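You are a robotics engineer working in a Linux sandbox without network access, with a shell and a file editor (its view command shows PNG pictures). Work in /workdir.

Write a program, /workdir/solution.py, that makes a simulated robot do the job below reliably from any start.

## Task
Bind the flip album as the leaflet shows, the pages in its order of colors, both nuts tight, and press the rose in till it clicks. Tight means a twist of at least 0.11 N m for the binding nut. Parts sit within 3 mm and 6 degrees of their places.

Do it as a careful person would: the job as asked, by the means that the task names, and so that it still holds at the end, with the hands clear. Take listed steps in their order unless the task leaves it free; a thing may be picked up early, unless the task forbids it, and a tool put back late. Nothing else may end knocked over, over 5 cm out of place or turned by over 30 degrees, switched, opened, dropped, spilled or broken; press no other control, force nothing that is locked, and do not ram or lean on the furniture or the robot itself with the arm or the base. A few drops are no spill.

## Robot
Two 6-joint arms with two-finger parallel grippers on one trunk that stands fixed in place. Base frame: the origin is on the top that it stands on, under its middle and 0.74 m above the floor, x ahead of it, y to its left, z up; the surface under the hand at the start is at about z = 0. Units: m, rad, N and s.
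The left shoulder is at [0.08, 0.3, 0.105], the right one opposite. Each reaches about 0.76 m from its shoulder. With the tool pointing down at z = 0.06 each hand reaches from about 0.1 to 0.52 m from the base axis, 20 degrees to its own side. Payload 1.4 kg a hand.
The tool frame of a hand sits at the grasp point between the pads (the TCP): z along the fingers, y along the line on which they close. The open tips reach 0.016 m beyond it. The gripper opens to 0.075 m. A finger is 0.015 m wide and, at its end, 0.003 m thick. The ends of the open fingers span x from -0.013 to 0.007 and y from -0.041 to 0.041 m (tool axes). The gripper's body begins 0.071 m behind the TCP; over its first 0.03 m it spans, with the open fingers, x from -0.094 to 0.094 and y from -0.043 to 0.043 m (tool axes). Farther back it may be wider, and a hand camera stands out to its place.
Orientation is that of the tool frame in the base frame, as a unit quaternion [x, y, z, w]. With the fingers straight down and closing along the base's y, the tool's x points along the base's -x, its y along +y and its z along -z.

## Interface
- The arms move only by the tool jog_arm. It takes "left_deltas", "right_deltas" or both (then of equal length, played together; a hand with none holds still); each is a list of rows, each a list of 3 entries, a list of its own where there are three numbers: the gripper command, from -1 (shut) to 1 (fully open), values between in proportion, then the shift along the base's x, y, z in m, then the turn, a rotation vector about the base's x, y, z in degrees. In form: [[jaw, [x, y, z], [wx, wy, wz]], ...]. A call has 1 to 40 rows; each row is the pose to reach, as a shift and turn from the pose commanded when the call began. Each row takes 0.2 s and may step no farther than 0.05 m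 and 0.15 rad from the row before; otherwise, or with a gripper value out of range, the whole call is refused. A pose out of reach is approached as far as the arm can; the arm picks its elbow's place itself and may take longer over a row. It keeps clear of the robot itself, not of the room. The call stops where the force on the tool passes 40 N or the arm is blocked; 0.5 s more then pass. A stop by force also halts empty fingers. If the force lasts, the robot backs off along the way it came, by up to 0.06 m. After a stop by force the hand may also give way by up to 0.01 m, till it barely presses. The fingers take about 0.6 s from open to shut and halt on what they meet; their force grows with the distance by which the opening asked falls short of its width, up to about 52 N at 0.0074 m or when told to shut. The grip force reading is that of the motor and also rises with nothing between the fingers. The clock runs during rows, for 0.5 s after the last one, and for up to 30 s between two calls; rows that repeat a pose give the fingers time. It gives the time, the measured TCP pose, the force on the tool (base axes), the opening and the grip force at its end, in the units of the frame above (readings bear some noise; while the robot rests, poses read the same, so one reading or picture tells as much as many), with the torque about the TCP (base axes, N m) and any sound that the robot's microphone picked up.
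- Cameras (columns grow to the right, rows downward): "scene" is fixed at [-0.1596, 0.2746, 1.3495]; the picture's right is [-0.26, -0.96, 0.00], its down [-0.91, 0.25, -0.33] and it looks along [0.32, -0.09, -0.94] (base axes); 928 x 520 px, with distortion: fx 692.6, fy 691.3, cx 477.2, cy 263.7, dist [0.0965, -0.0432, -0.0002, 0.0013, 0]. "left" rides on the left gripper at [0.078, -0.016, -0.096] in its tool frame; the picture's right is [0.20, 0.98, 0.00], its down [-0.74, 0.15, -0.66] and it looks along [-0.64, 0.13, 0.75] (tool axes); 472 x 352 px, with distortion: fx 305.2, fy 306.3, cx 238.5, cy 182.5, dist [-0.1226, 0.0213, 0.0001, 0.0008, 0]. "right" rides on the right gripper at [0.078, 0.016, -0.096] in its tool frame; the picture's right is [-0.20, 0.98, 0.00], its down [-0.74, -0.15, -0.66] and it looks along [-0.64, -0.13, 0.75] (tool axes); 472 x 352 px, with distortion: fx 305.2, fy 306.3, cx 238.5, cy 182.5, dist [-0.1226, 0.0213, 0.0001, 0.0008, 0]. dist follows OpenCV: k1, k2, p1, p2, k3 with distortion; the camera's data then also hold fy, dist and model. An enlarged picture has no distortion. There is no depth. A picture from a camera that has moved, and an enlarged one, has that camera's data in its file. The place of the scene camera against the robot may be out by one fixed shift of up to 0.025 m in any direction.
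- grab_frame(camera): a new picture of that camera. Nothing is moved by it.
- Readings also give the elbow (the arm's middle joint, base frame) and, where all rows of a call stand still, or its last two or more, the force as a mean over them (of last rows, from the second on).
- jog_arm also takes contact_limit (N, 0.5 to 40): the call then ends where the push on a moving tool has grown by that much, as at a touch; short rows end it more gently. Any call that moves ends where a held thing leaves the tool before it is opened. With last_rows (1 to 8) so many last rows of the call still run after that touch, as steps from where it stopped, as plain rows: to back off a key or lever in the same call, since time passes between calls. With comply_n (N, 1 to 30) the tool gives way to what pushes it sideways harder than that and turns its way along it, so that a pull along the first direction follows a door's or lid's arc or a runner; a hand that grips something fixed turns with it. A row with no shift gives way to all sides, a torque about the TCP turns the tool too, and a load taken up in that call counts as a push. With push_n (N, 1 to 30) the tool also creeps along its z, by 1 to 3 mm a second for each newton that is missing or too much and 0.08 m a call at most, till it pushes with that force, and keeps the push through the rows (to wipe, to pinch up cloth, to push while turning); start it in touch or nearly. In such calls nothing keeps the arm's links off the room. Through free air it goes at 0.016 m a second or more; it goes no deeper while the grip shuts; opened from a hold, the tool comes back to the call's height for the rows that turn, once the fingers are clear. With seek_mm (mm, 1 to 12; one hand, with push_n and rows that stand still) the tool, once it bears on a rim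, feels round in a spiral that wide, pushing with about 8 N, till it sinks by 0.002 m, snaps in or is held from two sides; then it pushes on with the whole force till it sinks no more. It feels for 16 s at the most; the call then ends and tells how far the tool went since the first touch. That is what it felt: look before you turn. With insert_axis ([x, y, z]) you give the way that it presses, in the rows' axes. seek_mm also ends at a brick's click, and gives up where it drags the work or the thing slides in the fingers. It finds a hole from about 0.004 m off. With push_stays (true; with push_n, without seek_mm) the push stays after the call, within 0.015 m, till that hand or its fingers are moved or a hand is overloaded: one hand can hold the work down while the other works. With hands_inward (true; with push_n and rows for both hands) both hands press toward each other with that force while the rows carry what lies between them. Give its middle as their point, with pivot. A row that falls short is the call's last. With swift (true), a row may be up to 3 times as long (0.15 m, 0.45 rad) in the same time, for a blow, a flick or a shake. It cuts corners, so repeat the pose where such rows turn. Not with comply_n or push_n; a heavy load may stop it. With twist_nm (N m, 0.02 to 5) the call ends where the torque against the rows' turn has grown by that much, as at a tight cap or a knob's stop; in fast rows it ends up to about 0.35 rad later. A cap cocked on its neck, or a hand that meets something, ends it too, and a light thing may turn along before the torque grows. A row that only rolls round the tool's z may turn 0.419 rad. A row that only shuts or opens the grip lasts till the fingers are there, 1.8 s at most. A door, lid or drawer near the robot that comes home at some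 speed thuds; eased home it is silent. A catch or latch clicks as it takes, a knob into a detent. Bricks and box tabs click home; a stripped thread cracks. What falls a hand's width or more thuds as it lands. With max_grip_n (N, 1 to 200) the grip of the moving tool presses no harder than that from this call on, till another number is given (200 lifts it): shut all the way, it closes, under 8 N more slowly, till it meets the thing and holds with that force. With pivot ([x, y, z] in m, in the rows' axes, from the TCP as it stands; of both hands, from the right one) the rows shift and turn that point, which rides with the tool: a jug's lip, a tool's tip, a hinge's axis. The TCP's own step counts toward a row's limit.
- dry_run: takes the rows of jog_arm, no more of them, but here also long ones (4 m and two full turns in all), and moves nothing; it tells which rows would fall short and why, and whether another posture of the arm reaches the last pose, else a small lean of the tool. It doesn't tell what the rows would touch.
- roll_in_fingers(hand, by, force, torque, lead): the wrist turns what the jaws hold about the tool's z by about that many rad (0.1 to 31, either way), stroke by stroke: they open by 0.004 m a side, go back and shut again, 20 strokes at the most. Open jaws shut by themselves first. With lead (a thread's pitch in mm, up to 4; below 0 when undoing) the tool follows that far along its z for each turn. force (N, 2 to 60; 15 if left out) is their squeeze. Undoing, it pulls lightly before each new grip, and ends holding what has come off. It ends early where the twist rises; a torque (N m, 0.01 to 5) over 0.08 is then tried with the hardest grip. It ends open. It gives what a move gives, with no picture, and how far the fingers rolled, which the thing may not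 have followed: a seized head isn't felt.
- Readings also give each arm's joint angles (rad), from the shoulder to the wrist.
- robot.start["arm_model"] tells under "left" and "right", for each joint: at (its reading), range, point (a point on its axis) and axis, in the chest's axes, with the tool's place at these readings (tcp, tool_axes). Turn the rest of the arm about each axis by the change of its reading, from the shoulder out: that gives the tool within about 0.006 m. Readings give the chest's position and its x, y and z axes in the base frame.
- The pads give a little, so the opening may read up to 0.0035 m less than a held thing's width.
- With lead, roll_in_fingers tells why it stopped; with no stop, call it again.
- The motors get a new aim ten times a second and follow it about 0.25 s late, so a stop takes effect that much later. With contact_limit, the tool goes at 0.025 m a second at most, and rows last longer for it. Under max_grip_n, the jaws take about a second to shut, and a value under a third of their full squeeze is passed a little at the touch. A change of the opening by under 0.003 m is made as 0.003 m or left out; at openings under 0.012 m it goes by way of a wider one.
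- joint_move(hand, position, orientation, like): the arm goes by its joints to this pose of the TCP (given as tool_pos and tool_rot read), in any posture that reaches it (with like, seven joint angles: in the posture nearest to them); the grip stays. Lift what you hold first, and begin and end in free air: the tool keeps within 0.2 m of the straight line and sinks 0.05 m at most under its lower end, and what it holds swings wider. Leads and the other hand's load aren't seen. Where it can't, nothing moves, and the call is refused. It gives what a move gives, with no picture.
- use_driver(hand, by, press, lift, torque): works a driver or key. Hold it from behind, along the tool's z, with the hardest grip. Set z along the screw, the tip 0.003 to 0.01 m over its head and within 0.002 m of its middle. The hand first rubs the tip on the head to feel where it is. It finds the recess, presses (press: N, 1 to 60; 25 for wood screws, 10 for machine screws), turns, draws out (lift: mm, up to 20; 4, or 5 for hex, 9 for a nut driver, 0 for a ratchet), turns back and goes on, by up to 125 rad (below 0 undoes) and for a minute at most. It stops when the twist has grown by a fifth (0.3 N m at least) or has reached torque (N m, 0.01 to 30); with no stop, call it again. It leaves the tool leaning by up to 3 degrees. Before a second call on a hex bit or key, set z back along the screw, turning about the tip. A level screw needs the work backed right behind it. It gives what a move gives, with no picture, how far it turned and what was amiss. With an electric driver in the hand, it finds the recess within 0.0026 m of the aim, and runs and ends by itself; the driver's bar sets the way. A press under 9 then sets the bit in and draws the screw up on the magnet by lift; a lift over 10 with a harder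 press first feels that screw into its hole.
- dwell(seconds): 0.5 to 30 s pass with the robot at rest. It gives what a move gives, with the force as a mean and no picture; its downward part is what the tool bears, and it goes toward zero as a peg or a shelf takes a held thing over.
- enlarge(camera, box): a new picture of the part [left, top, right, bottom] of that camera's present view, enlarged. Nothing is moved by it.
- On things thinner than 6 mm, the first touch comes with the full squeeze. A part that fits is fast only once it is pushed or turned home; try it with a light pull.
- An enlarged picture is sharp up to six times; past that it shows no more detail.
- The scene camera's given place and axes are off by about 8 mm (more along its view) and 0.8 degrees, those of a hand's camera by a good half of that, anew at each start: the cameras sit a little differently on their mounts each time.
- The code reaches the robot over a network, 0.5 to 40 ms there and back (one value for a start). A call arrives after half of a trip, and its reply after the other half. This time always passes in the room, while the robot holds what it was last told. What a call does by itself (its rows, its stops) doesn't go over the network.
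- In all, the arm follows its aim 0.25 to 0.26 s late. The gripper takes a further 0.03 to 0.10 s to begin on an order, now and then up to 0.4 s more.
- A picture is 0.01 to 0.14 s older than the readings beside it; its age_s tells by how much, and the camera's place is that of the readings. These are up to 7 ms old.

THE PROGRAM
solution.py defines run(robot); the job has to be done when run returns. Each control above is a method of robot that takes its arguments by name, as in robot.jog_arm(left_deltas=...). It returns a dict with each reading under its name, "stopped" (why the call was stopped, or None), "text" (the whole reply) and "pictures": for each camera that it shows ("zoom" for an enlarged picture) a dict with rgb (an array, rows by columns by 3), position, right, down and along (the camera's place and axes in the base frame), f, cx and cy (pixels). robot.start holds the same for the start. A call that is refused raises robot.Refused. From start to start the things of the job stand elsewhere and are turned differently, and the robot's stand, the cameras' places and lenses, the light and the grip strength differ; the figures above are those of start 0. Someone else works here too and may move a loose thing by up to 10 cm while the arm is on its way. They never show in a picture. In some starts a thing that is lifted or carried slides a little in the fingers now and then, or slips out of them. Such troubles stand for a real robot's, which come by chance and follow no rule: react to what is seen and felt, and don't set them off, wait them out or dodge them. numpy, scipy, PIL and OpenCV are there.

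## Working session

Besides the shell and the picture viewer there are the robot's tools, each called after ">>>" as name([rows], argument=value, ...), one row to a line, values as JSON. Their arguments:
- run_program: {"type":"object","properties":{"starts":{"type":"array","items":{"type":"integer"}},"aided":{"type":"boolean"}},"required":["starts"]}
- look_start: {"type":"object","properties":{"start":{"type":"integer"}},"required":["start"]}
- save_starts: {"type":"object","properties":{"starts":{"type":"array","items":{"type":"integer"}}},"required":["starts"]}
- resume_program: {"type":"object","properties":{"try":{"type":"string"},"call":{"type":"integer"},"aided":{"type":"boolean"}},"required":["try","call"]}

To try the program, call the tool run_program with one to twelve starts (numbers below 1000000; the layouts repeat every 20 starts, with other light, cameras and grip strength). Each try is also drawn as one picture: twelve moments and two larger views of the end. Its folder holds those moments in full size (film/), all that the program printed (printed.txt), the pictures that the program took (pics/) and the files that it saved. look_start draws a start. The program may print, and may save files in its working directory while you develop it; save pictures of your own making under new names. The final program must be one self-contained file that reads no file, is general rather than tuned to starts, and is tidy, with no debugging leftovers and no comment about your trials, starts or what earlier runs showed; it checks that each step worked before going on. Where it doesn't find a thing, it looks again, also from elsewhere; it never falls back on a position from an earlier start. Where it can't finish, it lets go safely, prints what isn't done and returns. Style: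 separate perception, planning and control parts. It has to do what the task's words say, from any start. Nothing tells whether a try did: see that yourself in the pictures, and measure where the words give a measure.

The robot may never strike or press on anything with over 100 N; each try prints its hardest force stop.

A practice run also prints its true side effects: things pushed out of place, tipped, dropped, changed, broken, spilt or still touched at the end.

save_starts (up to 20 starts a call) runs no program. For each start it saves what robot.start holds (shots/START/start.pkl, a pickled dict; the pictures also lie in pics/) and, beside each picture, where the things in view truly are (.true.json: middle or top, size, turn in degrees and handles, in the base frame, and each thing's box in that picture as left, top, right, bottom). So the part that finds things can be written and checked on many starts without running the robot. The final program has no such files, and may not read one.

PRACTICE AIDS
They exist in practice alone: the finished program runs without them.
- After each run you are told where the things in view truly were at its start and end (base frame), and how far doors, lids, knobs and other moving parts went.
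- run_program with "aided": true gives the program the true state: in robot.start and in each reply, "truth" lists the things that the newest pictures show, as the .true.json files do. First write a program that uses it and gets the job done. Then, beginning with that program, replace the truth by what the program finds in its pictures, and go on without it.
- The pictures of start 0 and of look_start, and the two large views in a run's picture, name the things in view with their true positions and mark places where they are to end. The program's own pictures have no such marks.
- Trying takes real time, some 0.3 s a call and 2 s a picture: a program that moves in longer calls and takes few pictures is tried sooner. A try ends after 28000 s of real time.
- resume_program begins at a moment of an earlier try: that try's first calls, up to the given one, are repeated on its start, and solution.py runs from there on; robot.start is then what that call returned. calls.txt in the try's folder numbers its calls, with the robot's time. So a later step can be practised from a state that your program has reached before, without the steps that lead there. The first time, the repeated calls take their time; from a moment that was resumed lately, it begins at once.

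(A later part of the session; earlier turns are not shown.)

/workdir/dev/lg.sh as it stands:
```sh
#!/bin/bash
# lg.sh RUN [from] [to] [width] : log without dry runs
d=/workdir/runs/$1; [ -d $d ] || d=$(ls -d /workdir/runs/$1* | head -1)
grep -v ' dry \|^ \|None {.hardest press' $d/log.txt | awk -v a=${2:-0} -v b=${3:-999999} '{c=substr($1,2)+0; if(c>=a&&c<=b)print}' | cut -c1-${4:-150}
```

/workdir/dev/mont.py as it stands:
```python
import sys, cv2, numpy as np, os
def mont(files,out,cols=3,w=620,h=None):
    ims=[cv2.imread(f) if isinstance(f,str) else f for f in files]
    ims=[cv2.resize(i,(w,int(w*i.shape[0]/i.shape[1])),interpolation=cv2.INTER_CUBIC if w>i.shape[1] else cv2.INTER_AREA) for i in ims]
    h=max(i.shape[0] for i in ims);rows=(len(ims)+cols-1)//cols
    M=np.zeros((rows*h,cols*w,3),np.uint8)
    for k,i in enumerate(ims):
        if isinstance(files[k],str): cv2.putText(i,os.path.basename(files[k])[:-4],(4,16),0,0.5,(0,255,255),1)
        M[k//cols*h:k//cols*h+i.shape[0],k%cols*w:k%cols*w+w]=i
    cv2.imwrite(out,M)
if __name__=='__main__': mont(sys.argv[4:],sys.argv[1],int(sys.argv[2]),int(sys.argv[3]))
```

```bash
cd /workdir; cat src/m_nuts.py; cat dev/hooks.py dev/m1.py dev/m2.py dev/r1.py dev/build.sh dev/final.py dev/show.py dev/load.py
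```

```text
class Screwing(Fitting):
    """Puts a nut on a post and screws it down, stroke by stroke.

    Toward the end of the thread the hand presses on the nut, so that the light album cannot turn along.
    """

    THREAD_START = 47.5 * MM
    HALF_WAY = 45 * MM
    SWING = 2.05
    FREE_STROKES = 6
    OPENING = 38 * MM
    TIGHT = 0.11
    PUSH = 20
    ALBUM_PRIOR = pose_information(3 * MM, 3 * MM, 1 * MM, 0.2 * DEG, 0.2 * DEG, 5 * DEG)
    POST_PRIOR = pose_information(1 * MM, 1 * MM, 0.02 * MM, 0.01 * DEG, 0.01 * DEG, 0.01 * DEG)

    def __init__(self, work, hole):
        super().__init__(work)
        self.hole, self.idle_torques, self.twists, self.short_steps = hole, [], [0.0] * 7, 0

    @property
    def head(self):
        return apply(self.album.place, self.hole + EZ * (self.HALF_WAY - NUT.foot))

    @property
    def stroke_start(self):
        return pose(hand_rotation(self.arm.chain.bearing(self.head) + self.SWING), self.head + EZ * (TIP - 5 * MM))

    @property
    def swing_left(self):
        return wrap(yaw_of(self.arm.hand) - np.pi - self.arm.chain.bearing(self.head)) + self.SWING

    def measure(self, thing):
        """Goes by the post itself where that shows, as the cover has play on it."""
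        view, post = self.work.check_posts(thing), self.album.place @ pose(None, self.hole)
        view = self.arm.look_closely(view, apply(post, EZ * POST_TOP), 30 * MM)
        hidden = self.work.hidden_by(thing, view)
        fit = fit_edges(view, lambda at, reach: match_outline(view, [POST_THREAD], at, reach, hidden=hidden),
                        inverse(view.camera) @ post, (6, 4, 3, 2), information=self.POST_PRIOR)
        say("post", fit.share, fit.count, pose_vector(inverse(post) @ fit.world), noted(view, fit))
        if fit.share > 0.65 and fit.count > 6:
            self.album.place = fit.world @ pose(None, -self.hole)

    def drop_on_post(self, nut, grip, seat):
        arm, search = self.arm, Search(yaw_of(seat @ grip.hand), 0.8 * MM, 0.45 * MM)
        arm.set_jaw(0, 30)
        for _ in range(10):
            self.hover(nut, grip, seat, search.best() + EZ * (POST_TOP + 3 * MM - self.THREAD_START))
            arm.lower(self.foot_offset(nut, seat)[2], overtravel=1 * MM, step=2 * MM)
            offset = self.foot_offset(nut, seat)
            self.handler.check_held(arm, nut, strictly=False)
            say("   in", offset * 1e3, "along", -offset @ turn(EZ * yaw_of(seat @ grip.hand)) * 1e3, "then", self.foot_offset(nut, seat) * 1e3, arm.force)
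            if self.foot_offset(nut, seat)[2] < 3 * MM:
                return self.release(nut, seat)
            say("MISSED", nut.name)
            search.miss(offset)
            arm.slide(raised(arm.hand, 20 * MM), step=5 * MM)
        raise Setback

    def take_nut(self, force):
        """Winds the wrist back, looks where the album lies and grips the nut. Gives its axis in the hand's frame, or None."""
        arm, album = self.arm, self.album
        joints = arm.chain.solve(raised(self.stroke_start, 22 * MM))
        arm.jaw = self.OPENING
        if joints is None or not arm.travel(joints, hand_points(arm.jaw), self.world.obstacles(album), height=0.07, swift=True):
            return None
        view = arm.look()
        fit = album.fit(view, inverse(view.camera) @ album.place, (10, 7, 5, 3, 2), information=self.ALBUM_PRIOR)
        say("album", fit.share, fit.count, pose_vector(inverse(album.place) @ fit.world), nut_truth(arm.robot))
        if fit.share < 0.6 or fit.spread > 1.0 * MM:
            return None
        album.place = levelled(fit.world, MAT_TOP)
        if not arm.settle(raised(self.stroke_start, 13 * MM), 2 * MM, stages=1, run_up=5 * MM):
            return None
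        arm.lower(arm.hand[2, 3] - self.stroke_start[2, 3], overtravel=1.5 * MM)
        say("   off", pose_vector(inverse(self.stroke_start) @ arm.hand))
        checkpoint("stroke")
        arm.set_jaw(0, force)
        return apply(inverse(arm.hand), self.head) * (1, 0, 1) if arm.holds(NUT.width) else None

    def is_tight(self):
        """Whether the twist has been well above the mark a few times, or above it so often that something must slip."""
        highest = np.sort(self.twists)
        return highest[-3:].mean() > 1.6 * self.TIGHT or highest[-7:].mean() > 1.3 * self.TIGHT

    def turn_pressing(self, axis):
        """One stroke in steps, which get short where the twist rises."""
        arm, height = self.arm, self.arm.hand[2, 3]
        while self.swing_left > 0.12 and height - arm.hand[2, 3] < 9 * MM and not self.is_tight():
            if arm.force[2] < 0.7 * self.PUSH:
                arm.press(self.PUSH, 1.0)
            if self.short_steps:
                arm.roll(axis, 0.15, push_n=self.PUSH)
            elif arm.roll(axis, min(self.swing_left, 1.38), push_n=self.PUSH, twist_nm=0.15):
                self.idle_torques.append(arm.torque[2])
            else:
                self.short_steps = 4
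                continue
            self.twists.append(arm.torque[2] - np.median(self.idle_torques + [0.06, 0.06]))
            self.short_steps = 3 if self.twists[-1] > 0.08 else max(self.short_steps - 1, 0)
            say("   roll", self.swing_left, "tw", arm.torque[2], self.twists[-1], arm.force, arm.opening, (arm.hand[2, 3] - height) * 1e3,
                (arm.look(), nut_truth(arm.robot))[1] if self.short_steps else "")
        arm.stop_pressing()
        say("   eased", arm.force, (arm.hand[2, 3] - height) * 1e3)

    def screw_down(self):
        arm, strokes = self.arm, 0
        for _ in range(20):
            free = strokes < self.FREE_STROKES
            axis = self.take_nut(25 if free else 200)
            if axis is not None:
                strokes += 1
                if free:
                    arm.roll(axis, self.swing_left, sink=8 * MM, swift=True)
                else:
                    self.turn_pressing(axis)
            arm.set_jaw(self.OPENING)
            say("   open", arm.force, (arm.hand[2, 3] - self.stroke_start[2, 3]) * 1e3)
            arm.slide(raised(arm.hand, max(self.stroke_start[2, 3] + 22 * MM - arm.hand[2, 3], 0)))
            if self.is_tight():
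                return
            if axis is None:
                self.work.find_album()
                self.work.set_up()
        raise Unfinished("the nut does not get tight")

    def fasten(self):
        nut = min(self.world.named("nut"), key=lambda nut: self.arm.chain.radius(nut.position))
        self.bring(nut, self.hole + EZ * self.THREAD_START, self.drop_on_post)
        self.book(nut, self.hole + EZ * self.HALF_WAY)
        checkpoint("nut on")
        self.screw_down()
        self.work.find_album()


class Decorating(Fitting):
    """Sets the rose into its hole in the front cover and presses it home."""

    PLAY, LEAN = 15 * MM, 40 * DEG
    PEG, YIELD = 4 * MM, 0.06 * MM

    @property
    def has_clicked(self):
        return any(word in sound for sound in self.arm.sounds for word in ("snap", "click"))

    def press(self, hardest):
        for force in (7, 12, hardest):
            if not self.has_clicked:
                self.arm.press(force, 1.4)
                say("   press", force, self.arm.force, self.arm.hand[2, 3] * 1e3, self.arm.sounds)

    def feel_distance(self, rose, seat):
        """Corrects the rose's distance from the camera, now that its peg is known to bear on the cover."""
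        arm = self.arm
        self.handler.check_held(arm, rose, strictly=False)
        sight = arm.held[:3, 3] - arm.mount[:3, 3]
        sunk = self.PEG - self.YIELD * arm.force[2] - self.foot_offset(rose, seat)[2]
        arm.held = shifted(arm.held, sight * sunk / (arm.hand[2, :3] @ sight))
        say("   felt", sunk * 1e3, self.foot_offset(rose, seat) * 1e3, arm.held[:3, 3] * 1e3)

    def insert(self, rose, grip, seat):
        """Lets go of the rose only once it has clicked."""
        arm, search = self.arm, Search(yaw_of(seat @ grip.hand), 1.0 * MM, 0.6 * MM)
        arm.sounds.clear()
        arm.set_jaw(0, 18)
        for attempt in range(10):
            self.hover(rose, grip, seat, search.best() + EZ * (self.PEG + 3 * MM))
            arm.lower(self.foot_offset(rose, seat)[2] - 2 * MM, overtravel=0, step=1.5 * MM)
            say("   in", self.foot_offset(rose, seat) * 1e3, arm.force)
            self.press(16 + attempt)
            if self.has_clicked:
                arm.stop_pressing()
                return self.release(rose, seat)
            self.feel_distance(rose, seat)
            search.miss(self.foot_offset(rose, seat))
            tips_clear = lowest(inverse(self.album.place) @ arm.hand, hand_points(ROSE.width)) - self.album.top > self.PEG - 1 * MM
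            arm.stop_pressing()
            arm.slide(raised(arm.hand, 15 * MM), step=5 * MM)
            if not tips_clear:
                break
        raise Setback

    def decorate(self):
        rose, foot = self.world.named("rose")[0], apply(self.album.layers[-1][1], ROSE_HOLE)
        self.bring(rose, foot, self.insert)
        self.book(rose, foot)

    def is_seated(self, thing, foot):
        return super().is_seated(thing, foot) and self.has_clicked


import pickle, traceback, time, os
LOG=open('log.txt','w');PICS=[0]
def fmt(x):
    if isinstance(x,np.ndarray):
        if x.shape==(6,) and getattr(fmt,'pose',True) and np.abs(x[:3]).max()<.05: return '(%.1f %.1f %.1f | %.1f %.1f %.1f)'%(*x[:3]*1e3,*x[3:]/DEG)
        return '['+' '.join('%.4g'%round(v,4 if np.abs(x).max()<.7 else 1) for v in x.ravel())+']'
    if isinstance(x,(float,np.floating)): return '%.4g'%x
    return str(x)
def say(*a):
    LOG.write('c%d '%CALLS[0]+' '.join(fmt(x) for x in a)+'\n');LOG.flush()
JOB=[None];CALLS=[0];KEEP=[False];RECORD=[];JOGS=[]
class Spy:
    def __init__(s,robot): s._r=robot;s.start=robot.start;s.Refused=robot.Refused;s.truth={}
    def __getattr__(s,name):
        f=getattr(s._r,name)
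        def g(**k):
            r=f(**k);CALLS[0]+=1
            if name=='dry_run':
                if 'every row is in reach' not in r['text']: say('   dry',r['text'][:330].replace('\n',' '))
                return r
            if name not in('grab_frame','enlarge'): JOGS.append((CALLS[0],name,k,{a:b for a,b in r.items() if a not in('pictures','truth','text')}))
            extra={a:b for a,b in r.items() if a not in s.start and a not in('taken','truth') and 'times;' not in a and 'allow' not in a and 'mean' not in a}
            if r['stopped'] or extra: say('!!',name,r['stopped'],str(extra)[:400])
            if 'truth' in r and r.get('pictures'): s.truth=r['truth']
            return r
        return g
_look=Arm.adopt
def look(self,v):
    v=_look(self,v);v.call=CALLS[0];RECORD.append(dict(call=CALLS[0],jpg=cv2.imencode('.png',v.rgb)[1] if KEEP[0] else None,lens=(v.focal,v.centre,v.dist),side=self.side,joints=v.joints,opening=v.opening,camera=v.camera,mount=self.mount,errors=self.chain.errors,held=self.held,fits=[],truth=self.robot.truth));v.record=RECORD[-1];return v
Arm.adopt=look
_fit=Thing.fit
def fit(self,view,*a,**k):
    f=_fit(self,view,*a,**k);m=f.matches
    view.record['fits'].append(dict(name=type(self).__name__+':'+self.model.name,px=view.pixels(apply(f.seen,m.points)),good=f.good,expected=m.expected,seen=f.seen,start=a[0],share=f.share,hidden=None));return f
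Thing.fit=fit
_ft=fit_turned
def fit_turned(view,part,point,known=()):
    f=_ft(view,part,point,known);m=f.matches
    view.record['fits'].append(dict(name=part.name,px=view.pixels(apply(f.seen,m.points)),good=f.good,expected=m.expected,seen=f.seen,start=point,share=f.share,hidden=None));return f
def guarded(robot,body):
    job=JOB[0]=Job(Spy(robot))
    try: body(job)
    except Exception:
        t=traceback.format_exc();say(t);print(t[-300:])
    pickle.dump(RECORD,open('record.pkl','wb'));pickle.dump(({a:b for a,b in robot.start.items() if a not in('pictures','truth')},JOGS),open('jogs.pkl','wb'))
    return job
import sys,types,io,base64,zlib
_m=types.ModuleType('sol');sys.modules['sol']=_m
for _k,_v in list(globals().items()):
    if isinstance(_v,type) and _v.__module__ in('<run_path>','__main__','builtins') and _k[0].isupper():
        try: _v.__module__='sol';setattr(_m,_k,_v)
        except TypeError: pass
def _models():
    d=dict(BOARDS);d.update({k:globals()[k] for k in('NUT','ROSE') if k in globals()});return d
class _P(pickle.Pickler):
    def persistent_id(s,o):
        if isinstance(o,Spy): return 'robot'
        if isinstance(o,weakref.WeakSet): return 'weak'
        if isinstance(o,(View,Fit)): return 'none'
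        for k,v in _models().items():
            if o is v: return k
class _U(pickle.Unpickler):
    def persistent_load(s,k): return {'robot':s.spy,'weak':weakref.WeakSet(),'none':None,**_models()}[k]
def checkpoint(tag=''):
    with open('state_%d.pkl'%CALLS[0],'wb') as f: _P(f).dump(JOB[0])
    say('== checkpoint',tag)
def resumed(robot,path,body):
    spy=Spy(robot);u=_U(open(path,'rb'));u.spy=spy;job=JOB[0]=u.load();CALLS[0]=int(path.split('_')[-1][:-4])
    try: body(job)
    except Exception:
        t=traceback.format_exc();say(t);print(t[-200:])
    pickle.dump(RECORD,open('record.pkl','wb'));pickle.dump(({a:b for a,b in robot.start.items() if a not in('pictures','truth')},JOGS),open('jogs.pkl','wb'))
    return job
def nut_truth(r):
    B=[t for t in r.truth if t['name']=='back cover']
    if not B: return ''
    B=B[0];s='album %s %d t%d'%(B['centre'][:2],B['yaw'],B['tilt'])
    for t in sorted(r.truth,key=lambda t:-t['centre'][0]):
        if t['name'] in('binding nut','paper rose') and t['foot_top_z'][0]>.04:
            d=turn(-EZ*B['yaw']*DEG)@(np.array(t['centre'])-B['centre'])*1e3
            s+=' | %s (%.0f %.0f) z%.0f rel %d t%d'%(t['name'][-4:],d[0],d[1],t['foot_top_z'][0]*1e3,(t['yaw']-B['yaw'])%360,t['tilt'])
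    return s
def noted(view,f):
    m=f.matches;view.record['fits'].append(dict(name='post',px=view.pixels(apply(f.seen,m.points)),good=f.good,expected=m.expected,seen=f.seen,start=None,share=f.share,hidden=None));return ''
def body(job):
    try: job.do();print('DONE');say('DONE')
    finally:
        try:
            if job.work and job.work.album.fittings: say('final',nut_truth(job.work.arm.robot))
        finally: job.withdraw()
def run(robot):
    guarded(robot,body)
RNG=np.random.default_rng();DROPPED=set();CARRIED=[None]
_travel=Arm.travel;_carry=Handler.carry
def carry(self,arm,thing,hand,height=CARRY_HEIGHT):
    CARRIED[0]=thing
    try: _carry(self,arm,thing,hand,height)
    finally: CARRIED[0]=None
def travel(self,joints,points,obstacles,height=SAFE_HEIGHT,**o):
    t=CARRIED[0]
    if t is not None and id(t) not in DROPPED and RNG.random()<.6:
        for path in routes(self.chain,self.goal,joints,points,obstacles,height):
            if "would meet" not in self.try_out(path):
                poses=self.commands(path)
                if len(poses)<6: break
                DROPPED.add(id(t));KEEPALIVE.append(t)
                k=int(RNG.integers(1,min(len(poses),34)));rows=[self.row(a) for a in poses[:k]]
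                self.jaw=min(t.model.width+9*MM,FULL_OPENING);rest=(poses[k:]+poses[-1:]*3)[:3]
                self.jog(rows+[self.row(a) for a in rest],rest[-1]);self.jaw=0;self.lose_aim()
                say('LETGO',t.name,k,len(poses),(self.hand@self.held)[:3,3]);return False
    return _travel(self,joints,points,obstacles,height,**o)
KEEPALIVE=[]
Arm.travel=travel;Handler.carry=carry
Screwing.screw_down=lambda s:None
def body(job):
    try: job.do();print('DONE');say('DONE')
    finally: job.withdraw()
def run(robot):
    guarded(robot,body)
import glob,re
CASES={120:(390,379,'blue',(0.2166,0.2429),None),122:(192,176,'pink',(0.2136,0.2028),None),123:(150,81,'spacer',(0.2479,0.1816),(0.268,0.1675,-122.5)),
       127:(312,299,'yellow',(0.2095,0.1964),None),128:(155,140,'pink',(0.1987,0.2071),None),129:(112,80,'spacer',(0.2521,0.2323),(0.2693,0.2249,-107.6))}
def run(robot):
    def pos(s,c): return [j for j in pickle.load(open('/workdir/runs/047_start%d/jogs.pkl'%s,'rb'))[1] if j[0]==c][0][3]['left_tool_pos']
    s=min(CASES,key=lambda s:length(np.array(pos(s,CASES[s][0]))-robot.start['left_tool_pos']));call,state,name,hint,album=CASES[s];print('case',s)
    def body(job):
        CALLS[0]=call
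        for a in job.arms: a.gains=np.ones(3,np.float32);a.note(robot.start);a.lose_aim();a.held=None
        w=job.work;a=w.arm;a.parked=False;job.arms[1].parked=length(job.arms[1].joints-job.arms[1].chain.rest)<.2
        if album: w.album.place=flat_pose(album[0],album[1],MAT_TOP,album[2]*DEG)
        t=max(w.world.named(name),key=lambda t:t.position[1]);t.place=flat_pose(*hint,.07,0);t.lost=True
        w.handler.let_go(a,FULL_OPENING,10*MM)
        st=Stacking(w)
        try:
            assert not st.is_stacked(t)
            w.handler.bring(t,lambda g:st.seat_for(t,g) is not None,lambda g:st.thread(t,g),lambda:st.is_stacked(t),lambda:w.get_ready_for(t));print('RECOVERED')
        finally: job.withdraw()
    resumed(robot,'/workdir/runs/047_start%d/state_%d.pkl'%(s,state),body)
#!/bin/bash
cd /workdir; if [ -z "$1" ]; then cat src/[a-z]_*.py > solution.py; else cat src/[a-y]_*.py dev/hooks.py $1 > solution.py; fi; python3 -m py_compile solution.py && wc -l solution.py
import ast,glob
src=''.join(open(f).read() for f in sorted(glob.glob('/workdir/src/[a-z]_*.py')))
lines=src.split('\n');drop=set()
for n in ast.walk(ast.parse(src)):
    if isinstance(n,ast.Expr) and isinstance(n.value,ast.Call) and isinstance(n.value.func,ast.Name) and n.value.func.id in('say','checkpoint'):
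        drop|=set(range(n.lineno-1,n.end_lineno))
    if isinstance(n,ast.FunctionDef) and n.name=='offs': drop|=set(range(n.lineno-1,n.end_lineno+1))
out='\n'.join(l for i,l in enumerate(lines) if i not in drop).rstrip()+'\n'
open('/workdir/solution.py','w').write(out);compile(out,'solution.py','exec');print(len(out.split('\n')),'lines; longest',max(map(len,out.split('\n'))))
import sys,pickle,glob,cv2,os,numpy as np
sys.path.insert(0,'/workdir/dev')
from mont import mont
run=sys.argv[1];L=pickle.load(open(run+'/record.pkl','rb'));R={r['call']:r for r in L};ims=[];W=int(sys.argv[2])
files=sorted([f for f in glob.glob(run+'/pics/*_left.png')+glob.glob(run+'/pics/*_right.png')+glob.glob(run+'/pics/*_zoom.png')],key=lambda f:int(os.path.basename(f).split('_')[0]))[-len(L):]
F_={r['call']:f for r,f in zip(L,files)}
for c in map(int,sys.argv[3:]):
    k=max(x for x in R if x<=c);r=R[k];f=F_[k]
    im=cv2.resize((255*(cv2.imread(f)/255.)**.8).astype(np.uint8),None,fx=2,fy=2,interpolation=cv2.INTER_CUBIC)
    for F in r['fits']:
        for p,g,e in zip(F['px'],F['good'],F['expected']):
            if e: cv2.circle(im,tuple(((p+.5)*2-.5).round().astype(int)),2 if W<700 else 1,(0,255,0) if g else (0,0,255),-1)
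    cv2.putText(im,str(k),(4,30),0,1,(0,255,255),2);ims.append(im)
mont(ims,'/workdir/v/a.png',min(len(ims),max(1,1420//W)),W)
import glob, pickle, sys, os, json, time
sys.path.insert(0,'/workdir/dev')
from mont import mont
_src=''.join(open(f).read() for f in sorted(glob.glob('/workdir/src/[a-y]_*.py')))
open('/tmp/_src.py','w').write(_src)
exec(compile(_src,'/tmp/_src.py','exec'))
np.set_printoptions(suppress=True,linewidth=200,precision=2)
cv2.setNumThreads(1)
def draw(view,fits,z=2,gamma=1.0):
    im=cv2.resize((255*(view.rgb[...,::-1]/255.)**gamma).astype(np.uint8),None,fx=z,fy=z,interpolation=cv2.INTER_CUBIC)
    for c in cv2.findContours(view.hidden,cv2.RETR_LIST,cv2.CHAIN_APPROX_SIMPLE)[0]: cv2.polylines(im,[c*z],True,(255,128,0),1)
    for f in fits:
        m=f.matches;P=view.pixels(apply(f.seen,m.points))
        for p,t,w,g,e in zip(P,m.targets,m.weights,f.good,m.expected):
            if e: cv2.circle(im,tuple((((t if g else p)+.5)*z-.5).round().astype(int)),1,(0,255,0) if g else (0,0,255),-1)
    return im
def truth_of(k):
    out=[]
    for f in sorted(glob.glob('/workdir/shots/%d/pics/*.true.json'%(k%20))):
        d=json.load(open(f));d=d if isinstance(d,list) else d['things']
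        for t in d:
            if not any(t['name']==u['name'] and t['centre']==u['centre'] for u in out): out.append(t)
    return out
class Replay:
    def __init__(s,D): s.start=D['start'];s.pic=None
    def grab_frame(s,camera): return {'pictures':{camera:s.pic}}
def replay(run):
    D=pickle.load(open(run+'/out.pkl','rb'));rb=Replay(D);arms={s:Arm(rb,s) for s in('left','right')};views=[]
    for o in D['out']:
        a=arms[o['side']];a.note(o['last']);rb.pic=o['pic'];v=a.look();v.tag=o['tag'];v.arm=a;views.append(v)
    return D,arms,views
def calibrated(run):
    from cal1 import layout
    D,arms,views=replay(run);C=pickle.load(open(run+'/cal.pkl','rb'))
    for s,a in arms.items():
        a.mount=C[s][0];a.chain.adopt(C[s][1])
        for v in views:
            if v.arm is a: a.update(v)
    if 'G' not in C:
        lay=dict(layout(D['truth']));F=[f for v in views[:10] for f in find_boards(v,['yellow','purple','green','front','blue'])]
        A=np.array([complex(*lay[f.model.name][:2,3]) for f in F]);B=np.array([complex(*f.world[:2,3]) for f in F]);z=((B-B.mean())*np.conj(A-A.mean())).sum();z/=abs(z);t=B.mean()-z*A.mean()
        C['G']=flat_pose(t.real,t.imag,0,np.angle(z));C['boards']=[(n,C['G']@W) for n,W in layout(D['truth'])];pickle.dump(C,open(run+'/cal.pkl','wb'))
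    D['G']=C['G'];D['boards']=C['boards']
    return D,arms,views
def recorded(run,call):
    L=pickle.load(open(run+'/record.pkl','rb'))
    files=sorted(glob.glob(run+'/pics/*_left.png')+glob.glob(run+'/pics/*_right.png')+glob.glob(run+'/pics/*_zoom.png'),key=lambda f:int(os.path.basename(f).split('_')[0]))[-len(L):]
    r,f=[(r,f) for r,f in zip(L,files) if r['call']<=call][-1]
    pic=json.load(open(f[:-3]+'json'));pic['rgb']=cv2.imread(f)[...,::-1]
    v=View(pic,r['camera']);v.joints,v.opening=r['joints'],r['opening'];v.hide_fingers(r['mount']);v.rec=r
    return v
def kept(run):
    out=[]
    for r in pickle.load(open(run+'/record.pkl','rb')):
        if r.get('jpg') is None: continue
        f,c,d=r['lens'];C=r['camera']
        v=View(dict(rgb=cv2.imdecode(r['jpg'],1),f=f[0],fy=f[1],cx=c[0],cy=c[1],dist=d,right=C[:3,0],down=C[:3,1],along=C[:3,2],position=C[:3,3]),C)
        v.joints,v.opening=r['joints'],r['opening'];v.hide_fingers(r['mount']);v.rec=r;out.append(v)
    return out
def all_views(run):
    L=pickle.load(open(run+'/record.pkl','rb'))
    files=sorted(glob.glob(run+'/pics/*_left.png')+glob.glob(run+'/pics/*_right.png')+glob.glob(run+'/pics/*_zoom.png'),key=lambda f:int(os.path.basename(f).split('_')[0]))[-len(L):]
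    return list(zip(L,files))
def view_of(r,f,like=None):
    pic=json.load(open(f[:-3]+'json'));pic['rgb']=cv2.imread(f)[...,::-1]
    v=View(pic,r['camera']);v.joints,v.opening=r['joints'],r['opening'];v.rec=r
    if like is not None:
        ch=chain_of(r['side'],like['errors']);v.camera=ch.hand(v.joints)@like['mount']
    v.hide_fingers((like or r)['mount']);return v
_START=[None]
def chain_of(side,errors=None):
    if _START[0] is None: _START[0]=pickle.load(open('/workdir/shots/0/start.pkl','rb'))
    ch=CalibratedChain(_START[0],side)
    if errors is not None: ch.adopt(errors)
    return ch
def load_state(path):
    import types,weakref
    m=types.ModuleType('sol');m.__dict__.update(globals());sys.modules['sol']=m
    d=dict(BOARDS);d.update(NUT=NUT,ROSE=ROSE)
    class U(pickle.Unpickler):
        def persistent_load(s,k): return {'robot':None,'weak':weakref.WeakSet(),'none':None,**d}[k]
    return U(open(path,'rb')).load()
def balanced(run):
    L=all_views(run)
    g={s:white_balance([view_of(r,f) for r,f in L if r['side']==s and r['call']<62 and 'zoom' not in f]) for s in('left','right')}
    def get(call):
        r,f=[(r,f) for r,f in L if r['call']<=call][-1];v=view_of(r,f);v.image=v.rgb*g[r['side']];return v
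    get.gains=g
    return get
def state_before(run,c):
    return load_state(max((p for p in glob.glob(run+'/state_*.pkl') if int(p.split('_')[-1][:-4])<=c),key=lambda p:int(p.split('_')[-1][:-4])))
```

```bash
cd /workdir; dev/lg.sh 060_start170 0 99999 170 | grep -v ' held \| grip ' | head -90
```

```text
c0 == checkpoint find the parts
c79 close nut 0.9218 52 0.8399 [0.1364 -0.0856 0.0129] 0.8524 -0.1667
c85 close nut 0.9049 51 0.8574 [0.1995 -0.2054 0.0179] 1.005 4.72
c93 close rose 0.9444 47 0.8458 [0.227 0.4875 0.0153] 2.16 4.198
c93 == checkpoint surveyed
c93 == checkpoint stack the spacer
c98 sight back 0.9392 216 (1.0 1.1 0.1 | -0.9 0.9 -0.3) 5.694 4.171
c109 LETGO back 10 27 [0.2151 0.1511 0.0487]
c109 SETBACK back 0.0647 [0.2151 0.1511 0.0487]
c119 sight back 0.1916 31 (-10.1 -1.7 0.3 | 0.8 -0.1 -3.1) 49.56 2.739
c119 spotted back [0.1986 0.1525 0.0082] [1.6 0.1 174.4]
c124 sight back 0.8951 196 (-0.4 2.1 -0.4 | 0.2 -0.1 -0.0) 7.801 1.19
c129 spotted back [0.2009 0.1502 0.0072] [1.2 0.2 174.9]
c134 sight back 0.9444 220 (-1.2 0.5 -1.0 | 0.1 0.7 0.3) 6.216 0.3331
c156 sight back 0.9487 243 (-0.2 -0.3 0.0 | -0.1 -0.2 -0.2) 6.01 0.2604
c159 sight spacer 1 130 (0.8 0.8 -0.1 | -0.1 -0.1 0.0) 14.8 0.2742
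c169 LETGO spacer 5 21 [0.3972 0.2342 0.0894]
c169 SETBACK spacer 0.0244 [0.3972 0.2342 0.0894]
c176 spotted spacer [0.4345 0.2592 0.014] [-0.6 -2.4 175.5]
c179 sight spacer 1 127 (0.3 -0.2 0.6 | 0.6 -0.0 0.1) 14.62 1.044
c188 posts 0.9632 120 0.9038 (0.2 -0.8 -0.2 | -0.0 -0.1 -0.0)
c192    hover [0.1 0.3 3.9 0.1 0.5 4.3]
c194    in [-0 0.8 -1.2 -0 1 -1.5]
c194 MISSED spacer
c197 posts 0.9409 115 0.8913 (-1.5 -0.2 0.1 | -0.0 -0.1 0.3)
c199    hover [-0.2 0.1 5.2 -0.2 0.1 5.3]
c201    in [-0.5 -1.4 -0.1 -0.5 -1.9 0]
c201 MISSED spacer
c204 posts 0.9703 120 0.98 (0.1 -0.4 0.2 | -0.0 0.0 -0.0)
c210    hover [-0.2 -1.1 5.6 -0.2 -1.3 6.1]
c212    in [0.3 0.5 -8 0.3 0.5 -8.8]
c213    down [0.5 0.1 8.1 0.5 0.1 6.7]
c218 sight back 0.9375 182 (1.3 -1.0 0.0 | 0.1 0.1 -0.8) 6.024 0.02899
c218 layer spacer 0.8694 130 [-0.0341 -0.4952 -0.3814 -0.0351 -0.2837 -0.0085] 0.7296
c218 == checkpoint stack the pink page
c221 sight pink 0.9687 320 (2.1 0.5 0.2 | 0.2 -0.5 -0.3) 15.14 0.73
c230 LETGO pink 15 18 [0.2304 0.1987 0.0687]
c230 SETBACK pink 0.0647 [0.2304 0.1987 0.0687]
c238 sight back 0.4862 182 (-1.1 0.2 -4.1 | -0.1 -1.4 0.2) 1.933 1.415
c238 layer pink 0.4091 138 [2 2.1 -13.9 0.7 -0.7 1.1] 9.566
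c238 layer pink 0.3952 113 [0.5 0.1 -7.6 -1.3 -1.9 10.1] 14.54
c238 layer pink 0.2887 96 [2.9 -2.1 6.7 2.8 -1.8 5] 14.5
c238 layer pink 0.3888 114 [0.4 -1.4 11.6 -0.4 -0.5 -0.4] 12.2
c243 sight back 0.4628 148 (-0.5 0.4 -3.6 | -2.1 0.6 2.7) 2.448 2.201
c243 layer pink 0.4149 134 [-0.7 0.2 -6.1 -0.7 1 -3.1] 6.013
c243 layer pink 0.4013 116 [0.2 -2.1 -3.1 -0.7 -0.5 9.8] 9.705
c243 layer pink 0.4235 115 [-0 -1.8 -3.3 -0.8 -0.1 8.7] 8.97
c243 layer pink 0.2972 82 [-1.7 -1.1 7.9 -2.2 -0.6 -1.2] 13.88
c248 spotted pink [0.244 0.1631 0.014] [0.3 -0.6 -114.8]
c256 sight pink 0.9847 331 (0.3 -0.5 -0.1 | -0.4 -0.1 -0.1) 13.89 0.1899
c263 rearrange pink left [0.12 0.52 0] 0 0
c265 SETBACK pink 0.0361 [0.241 0.4757 0.0962]
c274 spotted pink [0.2862 0.4418 0.0228] [-1.3 0.9 -101.5]
c277 sight back 0.9643 180 (-0.0 1.1 -0.2 | 0.1 -0.1 0.7) 5.842 0.1602
c281 sight pink 0.9621 330 (-0.8 -1.1 -0.6 | -0.1 0.1 0.6) 22.2 1.493
c290 posts 1 19 0.975 (0.4 -0.5 0.1 | 0.0 0.0 0.1)
c296    hover [0.9 -0.9 4.4 0.9 -0.2 4.6]
c298    in [-0.1 -0.7 -1.5 -0.1 -0.1 -1.4]
c298 MISSED pink
c301 posts 1 22 0.9783 (-1.6 -1.0 0.1 | 0.0 -0.0 0.4)
c303    hover [-0 -0.7 3.1 -0 -0.5 3.3]
c305    in [0.6 -0.4 -5 0.6 -0.2 -5]
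c306    down [0.8 -0.2 4.9 0.8 0.2 4.9]
c311 sight back 0.9333 358 (2.0 1.2 0.3 | -0.1 -0.1 -0.0) 6.494 0.1634
c311 layer pink 0.9395 337 [0.026 -0.0701 0.2388 0.0254 -0.0442 0.5589] 0.3823
c311 == checkpoint stack the spacer
c314 sight spacer 1 128 (-0.2 1.5 1.0 | -0.5 0.1 0.2) 15.09 0.4231
c327 LETGO spacer 5 21 [0.3838 0.1959 0.0923]
c327 SETBACK spacer 0.0253 [0.3838 0.1959 0.0923]
c334 spotted spacer [0.4314 0.2108 0.0137] [-0.2 -1.2 173.3]
c337 sight spacer 1 126 (0.5 -0.7 0.7 | 0.5 0.1 -0.1) 14.34 0.3045
c347 posts 0.8998 179 0.9348 (-0.7 -1.2 -0.1 | -0.0 -0.1 0.1)
c353    hover [-0.7 -0.8 3.1 -0.7 -0.8 3.2]
c355    in [0.4 -0.1 -4.2 0.4 0.1 -4]
c356    down [0.9 -0.8 9.8 0.9 -0.6 10]
c361 sight back 0.9619 283 (0.2 -3.8 0.2 | -1.1 -0.0 -0.8) 6.135 1.076
c361 layer spacer 0.8231 125 [0.0641 -0.098 -0.5621 0.0596 0.2119 0.289] 0.5574
c361 == checkpoint stack the yellow page
c366 sight yellow 1 326 (0.2 0.0 -0.0 | 0.6 -0.1 0.1) 15.03 0.786
c377 posts 0.8 13 0.9643 (0.1 0.6 0.0 | -0.0 0.0 -0.0)
c383    hover [0 -1.1 4.5 0 -0.9 4.6]
c385    in [0.3 -0.6 -4.9 0.3 -0.4 -4.9]
c386    down [-0.3 -0.2 6.5 -0.3 0.1 6.4]
c391 sight back 0.9169 359 (-1.3 0.3 0.4 | 0.2 -0.1 0.4) 6.405 0.2381
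c391 layer yellow 0.9305 339 [-0.1477 0.078 0.6604 -0.1477 0.0818 0.6136] 0.312
c391 == checkpoint stack the spacer
c394 sight spacer 1 126 (0.6 1.6 -0.0 | 0.0 -0.0 0.2) 14.37 0.2737
c402 LETGO spacer 21 22 [0.2456 0.1917 0.0689]
c402 SETBACK spacer 0.0255 [0.2456 0.1917 0.0689]
c410 sight back 0.6272 156 (-0.3 -0.2 0.2 | -0.4 0.1 0.0) 6.227 0.4338
```

```bash
cd /workdir; dev/lg.sh 060_start175 0 99999 170 | grep -v ' held \| grip ' | head -90
```

```text
c0 == checkpoint find the parts
c77 close nut 0.9207 50 0.833 [0.3423 -0.1743 0.0195] 0.264 6.417
c120 close nut 0.9559 45 0.829 [0.0266 -0.1093 0.0121] 1.348 -1.049
c126 close rose 0.9342 48 0.7886 [0.3012 0.4219 0.0152] 3.85 4.044
c126 == checkpoint surveyed
c126 == checkpoint stack the spacer
c129 sight back 0.9392 220 (0.6 1.2 0.5 | 0.2 0.5 -0.3) 6.446 0.3254
c149 sight back 0.9584 244 (0.0 -0.0 0.2 | -0.3 0.0 -0.1) 6.175 0.2855
c152 sight spacer 1 129 (-0.1 1.6 1.1 | -0.4 0.8 0.3) 15.16 0.1797
c160 LETGO spacer 18 23 [0.2204 0.1391 0.0812]
c160 SETBACK spacer 0.0256 [0.2204 0.1391 0.0812]
c167 sight back 0.8664 158 (-1.6 0.0 -0.0 | -0.1 0.1 0.4) 5.96 0.1045
c167 layer spacer 0.1147 16 [0.5 -0.9 3.4 0.4 -2.2 -0.2] 2.458
c167 layer spacer 0.1479 20 [0.7 -1.3 5.6 0.4 -1.8 12.9] 4.659
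c167 layer spacer 0.1464 17 [0.5 -1.4 5.5 0.4 -1.7 9.3] 2.513
c167 layer spacer 0.1355 14 [-0.3 0.5 10.7 -0.5 -1.3 5] 3.609
c170 sight back 0.7963 99 (-0.1 -0.4 -0.1 | -0.7 -0.5 -0.1) 5.863 0.8587
c170 layer spacer 0.1401 23 [-0.4 -0.5 -4.6 -0.4 -0.3 -1.5] 2.26
c170 layer spacer 0.1321 13 [1.7 0.1 4.2 1 0.2 15.5] 7.234
c170 layer spacer 0.2089 16 [1.2 -0.1 12.1 1.1 -0 14.8] 1.7
c170 layer spacer 0.244 21 [0.3 -0.1 17.4 -0.9 -0.1 2.5] 9.483
c175 spotted spacer [0.2458 0.1469 0.0139] [-1.3 -0.5 73.1]
c181 sight spacer 0.9868 114 (-0.8 0.7 0.0 | 0.2 -0.1 -0.1) 13.92 1.097
c188 rearrange spacer left [0.38 0.48 0.006] 0 0
c201 spotted spacer [0.3796 0.4816 0.0068] [-0.1364 -0.3147 -0.0206]
c204 sight back 0.9749 247 (1.9 0.6 0.1 | -0.0 -0.1 -0.7) 6.133 0.1469
c207 sight spacer 1 129 (-0.1 -0.4 -0.2 | -0.3 0.0 0.1) 6.528 0.5158
c219 posts 0.9527 98 0.9062 (-0.3 0.0 0.2 | 0.0 -0.0 0.1)
c225    hover [-0.8 -0.6 4.8 -0.8 -0.5 4.9]
c227    in [-0.5 -0.3 -8.1 -0.5 -0.1 -7.1]
c228    down [0.4 -0.3 3.8 0.3 -0.1 4.8]
c233 sight back 0.9518 188 (-1.5 -0.8 0.1 | -0.1 0.1 0.3) 6.36 0.17
c233 layer spacer 0.8527 128 [-0 -0 1.4 -0 0.2 0.7] 0.578
c233 == checkpoint stack the pink page
c236 sight pink 0.9768 322 (1.1 0.1 0.0 | 0.3 -0.2 0.0) 14.85 0.3173
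c244 LETGO pink 8 20 [0.2632 0.0267 0.1103]
c244 SETBACK pink 0.0651 [0.2632 0.0267 0.1103]
c251 spotted pink [0.29 -0.0329 0.0153] [0.3 -0.9 -98.2]
c254 sight pink 0.9646 324 (0.5 -0.3 -0.1 | -0.7 0.2 0.1) 15.22 0.1239
c264 posts 0.2786 9 0.3667 (1.2 0.1 0.4 | -0.0 0.0 -0.1)
c266 posts 0.7887 33 0.9 (1.3 -0.1 0.3 | 0.0 0.0 -0.2)
c272    hover [0.1 -0.4 4.6 0.1 -0.6 5.2]
c274    in [0.3 -0.7 -7.5 0.3 -0.5 -7.4]
c275    down [0.6 -0.4 5.3 0.6 -0.2 5.4]
c280 sight back 0.928 358 (-1.0 0.4 0.1 | 0.1 0.2 0.1) 6.45 0.2465
c280 layer pink 0.9448 338 [-0.1884 0.0784 0.1237 -0.1885 0.1249 0.2862] 0.5335
c280 == checkpoint stack the spacer
c283 sight spacer 1 129 (0.6 1.6 -0.4 | -0.5 -0.0 0.3) 14.67 0.5034
c291 LETGO spacer 21 24 [0.2142 0.1398 0.0688]
c291 SETBACK spacer 0.0254 [0.2142 0.1398 0.0688]
c298 sight back 0.8059 216 (-1.7 -0.1 0.5 | 0.2 0.2 0.5) 6.538 0.2954
c298 layer spacer 0.05351 7 [0.7 -1.6 2.3 0.6 -1.8 -2.2] 2.945
c298 layer spacer 0.1542 14 [0.6 -0.6 3.8 -0 -1.5 14.9] 7.081
c298 layer spacer 0.1209 10 [0.1 -0.4 10.7 0.1 -1.4 10.3] 0.6044
c298 layer spacer 0.07377 10 [1.9 -3.4 19.3 0.7 -3.2 4.7] 9.462
c301 sight back 0.8075 142 (-0.1 -0.2 -0.1 | -1.5 0.0 0.0) 5.901 1.459
c301 layer spacer 0.058 6 [-2.6 -0.7 1.4 -2.8 -0.4 6.9] 3.796
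c301 layer spacer 0.1742 13 [0 -0 1.3 -0.6 -0.1 11.8] 6.946
c301 layer spacer 0.1848 13 [-0.4 -0 10.1 -0.4 0 8.3] 1.643
c301 layer spacer 0.2702 18 [0.5 0.1 18 -0.6 0 4.2] 9.039
c306 spotted spacer [0.2305 0.1409 0.0215] [-2 0.1 57.4]
c312 sight spacer 0.9762 126 (-1.2 0.5 -0.3 | 0.7 -0.7 0.3) 21.21 0.9857
c319 rearrange spacer left [0.38 0.48 0.006] 0 0
c332 spotted spacer [0.3793 0.4811 0.008] [-0.6064 0.5718 0.2562]
c335 sight back 0.9402 361 (1.5 2.9 0.6 | 2.5 -0.2 -0.4) 6.43 1.04
c338 sight spacer 1 130 (1.1 -0.1 -1.5 | -0.3 -0.7 -0.3) 6.454 0.9419
c348 posts 0.7584 146 0.5938 (-0.2 0.4 0.1 | 0.1 0.0 0.0)
c354    hover [-0.1 1.6 5.2 -0.1 1.6 5.1]
c356    in [-0.9 -0.2 -4.7 -0.9 0.1 -5.4]
c357    down [-0.7 -0.1 3.1 -0.7 0.1 2.2]
c362 sight back 0.9089 251 (-1.1 -4.2 0.4 | -1.2 -0.0 -0.3) 6.563 1.088
c362 layer spacer 0.8325 125 [0.0422 0.0793 -0.396 0.0368 0.6485 0.4068] 0.5207
c362 == checkpoint stack the yellow page
c367 sight yellow 1 325 (0.6 -0.7 -0.6 | -0.3 0.2 0.0) 14.54 0.4273
c378 posts 0.956 18 0.8929 (1.1 0.9 0.1 | -0.0 0.0 -0.2)
c382    hover [-0.1 -0.2 4.7 -0.1 -0.2 5.1]
c384    in [-0.1 -0 -7.4 -0.1 0.4 -6.8]
c385    down [0.1 -0.7 3.8 0.1 -0.2 4.1]
c390 sight back 0.9371 359 (-1.2 0.1 0.2 | -0.1 -0.2 0.6) 6.288 0.1721
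c390 layer yellow 0.9424 338 [-0.0327 -0.0594 0.5676 -0.0327 -0.0462 0.533] 0.1383
c390 == checkpoint stack the spacer
c393 sight spacer 1 127 (-1.7 1.0 1.2 | -0.7 -0.0 0.4) 14.31 0.1475
c403 posts 0.8314 148 0.8846 (1.5 -0.2 0.4 | 0.0 -0.0 -0.3)
c409    hover [-0.4 -0.1 4.5 -0.4 -0 4.6]
c411    in [-1.1 -0.4 -4.7 -1.1 -0.1 -5.6]
c412    down [-1 -0.3 9.2 -1 0 8.3]
c417 sight back 0.9368 273 (-1.0 -4.5 -0.2 | -1.5 -0.1 0.2) 6.238 1.496
c417 layer spacer 0.8029 122 [-0.2 0.7 0.6 -0.2 0.9 0.7] 1.406
c417 == checkpoint stack the green page
c420 sight green 1 325 (-0.3 1.0 -0.2 | -0.1 0.1 0.1) 14.53 0.159
```

```bash
cd /workdir; dev/lg.sh 060_start170 400 99999 140 | grep -v ' held \| grip \|hover\|  in \|down \[' | head -60; echo ======; dev/lg.sh 060_start175 420 99999 140 | grep -v ' held \| grip \|hover\|  in \|down \[' | head -50
```

```text
c402 LETGO spacer 21 22 [0.2456 0.1917 0.0689]
c402 SETBACK spacer 0.0255 [0.2456 0.1917 0.0689]
c410 sight back 0.6272 156 (-0.3 -0.2 0.2 | -0.4 0.1 0.0) 6.227 0.4338
c410 layer spacer 0.7282 99 [-0.3 -0 -3 -0.3 0.1 -3.5] 0.376
c410 layer spacer 0.471 75 [0.1 -0.2 -2.5 -0.3 -2.4 6] 5.436
c410 layer spacer 0.4751 76 [0.4 -0.1 -2.8 0 -2.2 5.3] 5.248
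c410 layer spacer 0.4865 74 [-0.3 -0.6 1.7 -0.4 -0.3 -2.8] 3.126
c415 sight back 0.6118 86 (-0.5 10.0 -0.7 | -1.6 -0.4 1.9) 5.284 1.702
c415 layer spacer 0.3205 22 [-0.2 -0.5 -2.4 -0.2 -0.4 -1.4] 0.7813
c415 layer spacer 0.2593 20 [0.3 -0.6 2.6 -0.6 -0.3 15.5] 8.265
c415 layer spacer 0.1566 14 [-0.2 0.1 9.6 -0.2 0.1 8.9] 0.5241
c415 layer spacer 0.1785 11 [1.6 0.3 22.5 -1.3 0.2 -0.3] 14.72
c420 spotted spacer [0.2574 0.1893 0.0148] [-5.2 -6.8 62.8]
c430 sweep from spacer [0.2725 0.1816 0.0455] (-1.4 0.1 0.1 | 0.2 -0.1 -0.1) [46, 46, 46, 46, 46, 46, 46, 46, 46, 41, 22, 22, 22, 22, 22, 22
c431 swept spacer [0.2118 0.2124 0.0225] [4.5 -1 2.2] (3.2 10.8 -5.0 | -2.6 0.4 -0.1) None
c437 spotted spacer [0.2219 0.2032 0.0048] [0.8 0.2 60.2]
c440 sight back 0.9299 356 (1.3 0.3 0.2 | 0.4 -0.1 -0.4) 6.19 0.3778
c445 sight spacer 0.9188 98 (0.1 0.5 -0.8 | -0.8 -0.6 -0.5) 4.104 0.8376
c457 posts 0.8642 148 0.6818 (-0.1 0.0 0.2 | 0.0 -0.0 0.1)
c471 sight back 0.9386 269 (-0.8 -0.4 -0.4 | -0.1 -0.2 0.2) 5.782 0.2801
c471 layer spacer 0.687 103 [-0 0.5 -1.7 -0 -0 -0.6] 0.8421
c471 == checkpoint stack the green page
c474 sight green 0.9844 322 (2.2 0.5 -0.1 | 0.3 -0.3 -0.2) 14.56 0.4123
c484 LETGO green 18 21 [0.2253 0.2018 0.068]
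c484 SETBACK green 0.0653 [0.2253 0.2018 0.068]
c491 sight back 0.8347 342 (7.4 -11.5 -0.4 | 0.6 -0.1 1.3) 5.63 0.6414
c491 layer green 0.3068 117 [0.6 -0.6 -2.3 0.5 -1.7 2.7] 4.682
c491 layer green 0.2579 77 [2.4 -0.8 -0.8 2.1 -2.6 6.2] 7.399
c491 layer green 0.3577 119 [4.1 -1.3 3.5 4.1 -1.6 0.2] 5.181
c491 layer green 0.3644 101 [3.2 -0.3 9 3 -2.4 3.6] 3.878
c496 sight back 0.8948 308 (7.1 -11.8 0.1 | 0.5 -0.4 1.2) 6.093 0.6384
c496 layer green 0.965 303 [0.1387 0.3406 0.01 0.1368 0.1205 0.5465] 0.5845
c496 == checkpoint stack the spacer
c499 sight spacer 1 127 (1.2 1.7 -0.4 | -0.4 -0.4 0.3) 14.41 0.6384
c509 posts 0.8551 143 0.04545 (1.7 0.6 0.1 | 0.0 0.0 -0.2)
c521 sight back 0.7783 251 (-1.1 -4.2 -0.5 | -0.3 -0.3 0.5) 5.619 0.3999
c521 layer spacer 0.9964 139 [-0.4 0 -1 -0.4 -0.7 -0.4] 0.4172
c521 == checkpoint stack the blue page
c524 sight blue 0.9924 329 (0.5 0.2 -0.1 | -0.0 0.1 0.3) 14.89 0.5207
c533 LETGO blue 1 14 [0.4276 0.3567 0.0776]
c533 SETBACK blue 0.0656 [0.4276 0.3567 0.0776]
c540 spotted blue [0.4276 0.358 0.0153] [0.4 -0.3 -90.4]
c543 sight blue 1 324 (2.4 0.6 -0.4 | 0.3 -0.0 -0.4) 14.94 0.761
c557 posts 0.4103 13 0.25 (0.4 -2.7 -0.1 | 0.0 0.0 -0.0)
c559 posts 0.1569 4 0.3462 (-0.1 -2.5 -0.1 | 0.0 -0.0 0.1)
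c561 posts 0.1111 3 0.2692 (0.3 -1.9 -0.1 | 0.0 -0.0 0.1)
c561 SETBACK blue 0.0554 [0.2068 0.1869 0.068]
c565 SETBACK blue 0.0277 [0.4168 0.3245 0.0567]
c572 spotted blue [0.3725 0.266 0.0154] [6.2 6.1 -103.2]
c575 sight blue 1 333 (1.3 0.5 0.1 | 0.2 0.1 -0.2) 15.33 7.594
c587 posts 0.654 30 0.3214 (-0.2 -2.3 0.0 | -0.0 0.0 -0.1)
c601 sight back 0.8718 350 (-0.4 0.9 -0.3 | 0.6 -0.3 0.7) 5.916 0.6562
c601 layer blue 0.9828 347 [-0.7 0.1 -0.3 -0.7 1.1 0.1] 0.7803
c601 == checkpoint stack the spacer
c604 sight spacer 1 129 (-0.3 0.8 1.0 | -0.8 -0.4 0.2) 14.38 0.5131
c613 LETGO spacer 12 23 [0.2977 0.1473 0.1057]
c613 SETBACK spacer 0.0244 [0.2977 0.1473 0.1057]
c620 sight back 0.8535 258 (-0.8 0.6 -0.5 | -0.2 0.1 0.6) 5.649 0.229
c620 layer spacer 0 0 (0.0 -0.0 0.0 | -0.0 -0.0 0.0) 0.02245
c620 layer spacer 0 0 [0.2 -0 5.3 -0.2 -0 14.7] 5.985
======
c420 sight green 1 325 (-0.3 1.0 -0.2 | -0.1 0.1 0.1) 14.53 0.159
c434 posts 0.303 10 0.8077 (2.0 1.1 0.1 | -0.0 0.0 -0.1)
c446 sight back 0.9196 355 (-0.9 0.5 -0.1 | 1.7 -0.0 -0.0) 6.18 0.2613
c446 layer green 0.9478 338 [-0.0454 0.0392 0.5298 -0.0454 0.0653 0.4599] 0.2874
c446 == checkpoint stack the spacer
c449 sight spacer 1 127 (1.3 2.2 -0.0 | -0.1 -0.4 0.1) 14.54 0.5593
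c459 posts 0.8154 148 0.9667 (0.0 0.2 0.3 | 0.0 -0.0 -0.0)
c473 sight back 0.8817 265 (-1.6 -3.8 -0.3 | -1.5 0.1 0.2) 5.971 1.462
c473 layer spacer 0.8694 130 [-0.2 0.1 0.9 -0.2 0.6 1.1] 1.112
c473 == checkpoint stack the blue page
c476 sight blue 1 326 (-0.3 0.1 -0.7 | 0.3 0.1 -0.0) 14.68 0.506
c485 posts 0.7275 35 0.4643 (1.5 0.6 0.2 | -0.0 0.0 -0.3)
c499 sight back 0.9106 354 (-1.5 1.4 0.4 | 1.6 -0.1 0.4) 6.501 0.0879
c499 layer blue 0.9031 330 [-0.2404 -0.0148 0.6261 -0.2405 0.0218 0.5128] 0.1085
c499 == checkpoint stack the spacer
c502 sight spacer 1 129 (1.3 1.8 0.5 | -0.6 -0.6 0.1) 14.52 0.7163
c512 posts 0.9022 153 0.9615 (1.4 0.2 0.2 | 0.0 -0.0 -0.2)
c524 sight back 0.8718 261 (-2.0 -5.0 0.1 | -0.6 0.2 0.2) 6.298 0.5812
c524 layer spacer 0.8377 129 [-0.4 0.9 -0.5 -0.4 0.6 -0.2] 0.2376
c524 == checkpoint stack the purple page
c527 sight purple 0.9843 319 (0.8 -0.5 -0.2 | 0.1 -0.4 -0.0) 15.35 0.1774
c536 posts 0.7783 40 0.6071 (-0.0 0.3 0.1 | -0.0 0.0 -0.1)
c546 sight back 0.898 365 (-0.6 0.7 -0.1 | 0.3 0.0 0.2) 5.993 0.3036
c546 layer purple 0.9384 350 (-34.7 41.4 -45.5 | -2.0 4.4 -1.8) 0.1104
c546 == checkpoint stack the front cover
c549 sight front 0.9837 213 (0.6 -0.1 -0.2 | -0.4 -0.1 0.1) 14.39 0.3886
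c558 LETGO front 12 14 [0.1933 0.1591 0.0701]
c558 SETBACK front 0.0655 [0.1933 0.1591 0.0701]
c565 sight back 0.216 60 (-4.4 -8.5 5.5 | -2.5 -5.0 0.1) 11.54 5.547
c565 layer front 0 0 (-0.0 -0.0 0.0 | -0.0 -0.0 0.0) 3.659e-05
c565 layer front 0 0 [0.2 -0 5.3 -0.2 -0 14.7] 6
c565 layer front 0 0 [-0 -0 10 -0 -0 10] 3.659e-05
c565 layer front 0 0 [1.8 2 13.4 1.3 1 3.5] 6.291
c570 sight back 0.1801 50 (11.6 -15.0 13.2 | 3.2 4.2 2.1) 19.15 5.325
c570 layer front 0 0 (0.0 -0.0 0.0 | -0.0 -0.0 0.0) 2.751e-05
c570 layer front 0 0 [0.2 -0 5.3 -0.2 -0 14.7] 6
c570 layer front 0 0 [0 -0 10 -0 -0 10] 2.751e-05
c570 layer front 0 0 [0.2 -0 14.7 -0.2 -0 5.3] 6
c575 spotted front [0.2051 0.1721 0.0221] [17.8 -45.4 -130.5]
c586 sweep from front [0.2262 0.1495 0.0622] (-1.4 0.2 -0.0 | 0.3 0.0 -0.1) [62, 62, 62, 62, 58, 28, 21, 21, 21, 21, 21, 21, 21, 21, 21, 21,
c587 swept front [0.1798 0.1991 0.0212] [-0.5 -2.3 20.4] (0.9 48.8 -31.4 | -13.0 0.9 0.9) None
c593 spotted front [0.2044 0.1743 0.0178] [12.8 -32.4 -133.6]
c602 sight back 0.9375 371 (2.0 1.7 0.1 | 0.6 -0.2 -0.8) 6.146 0.6107
c605 sight back 0.9297 309 (-2.6 -0.3 -0.0 | 0.5 -0.1 0.4) 5.981 0.5448
c616 rearrange back left [0.4 0.4 0.006] 0 0
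c618 LETGO back 11 21 [0.3684 0.2828 0.0587]
c618 SETBACK back 0.0647 [0.3684 0.2828 0.0587]
c794 Traceback (most recent call last):
```

```bash
cd /workdir; python3 dev/show.py runs/060_start175 470 565 575 593 602 625 630; cp v/a.png v/b.png; python3 dev/show.py runs/060_start170 470 410 415 420 491 496 521
```

```text
(no output)
```

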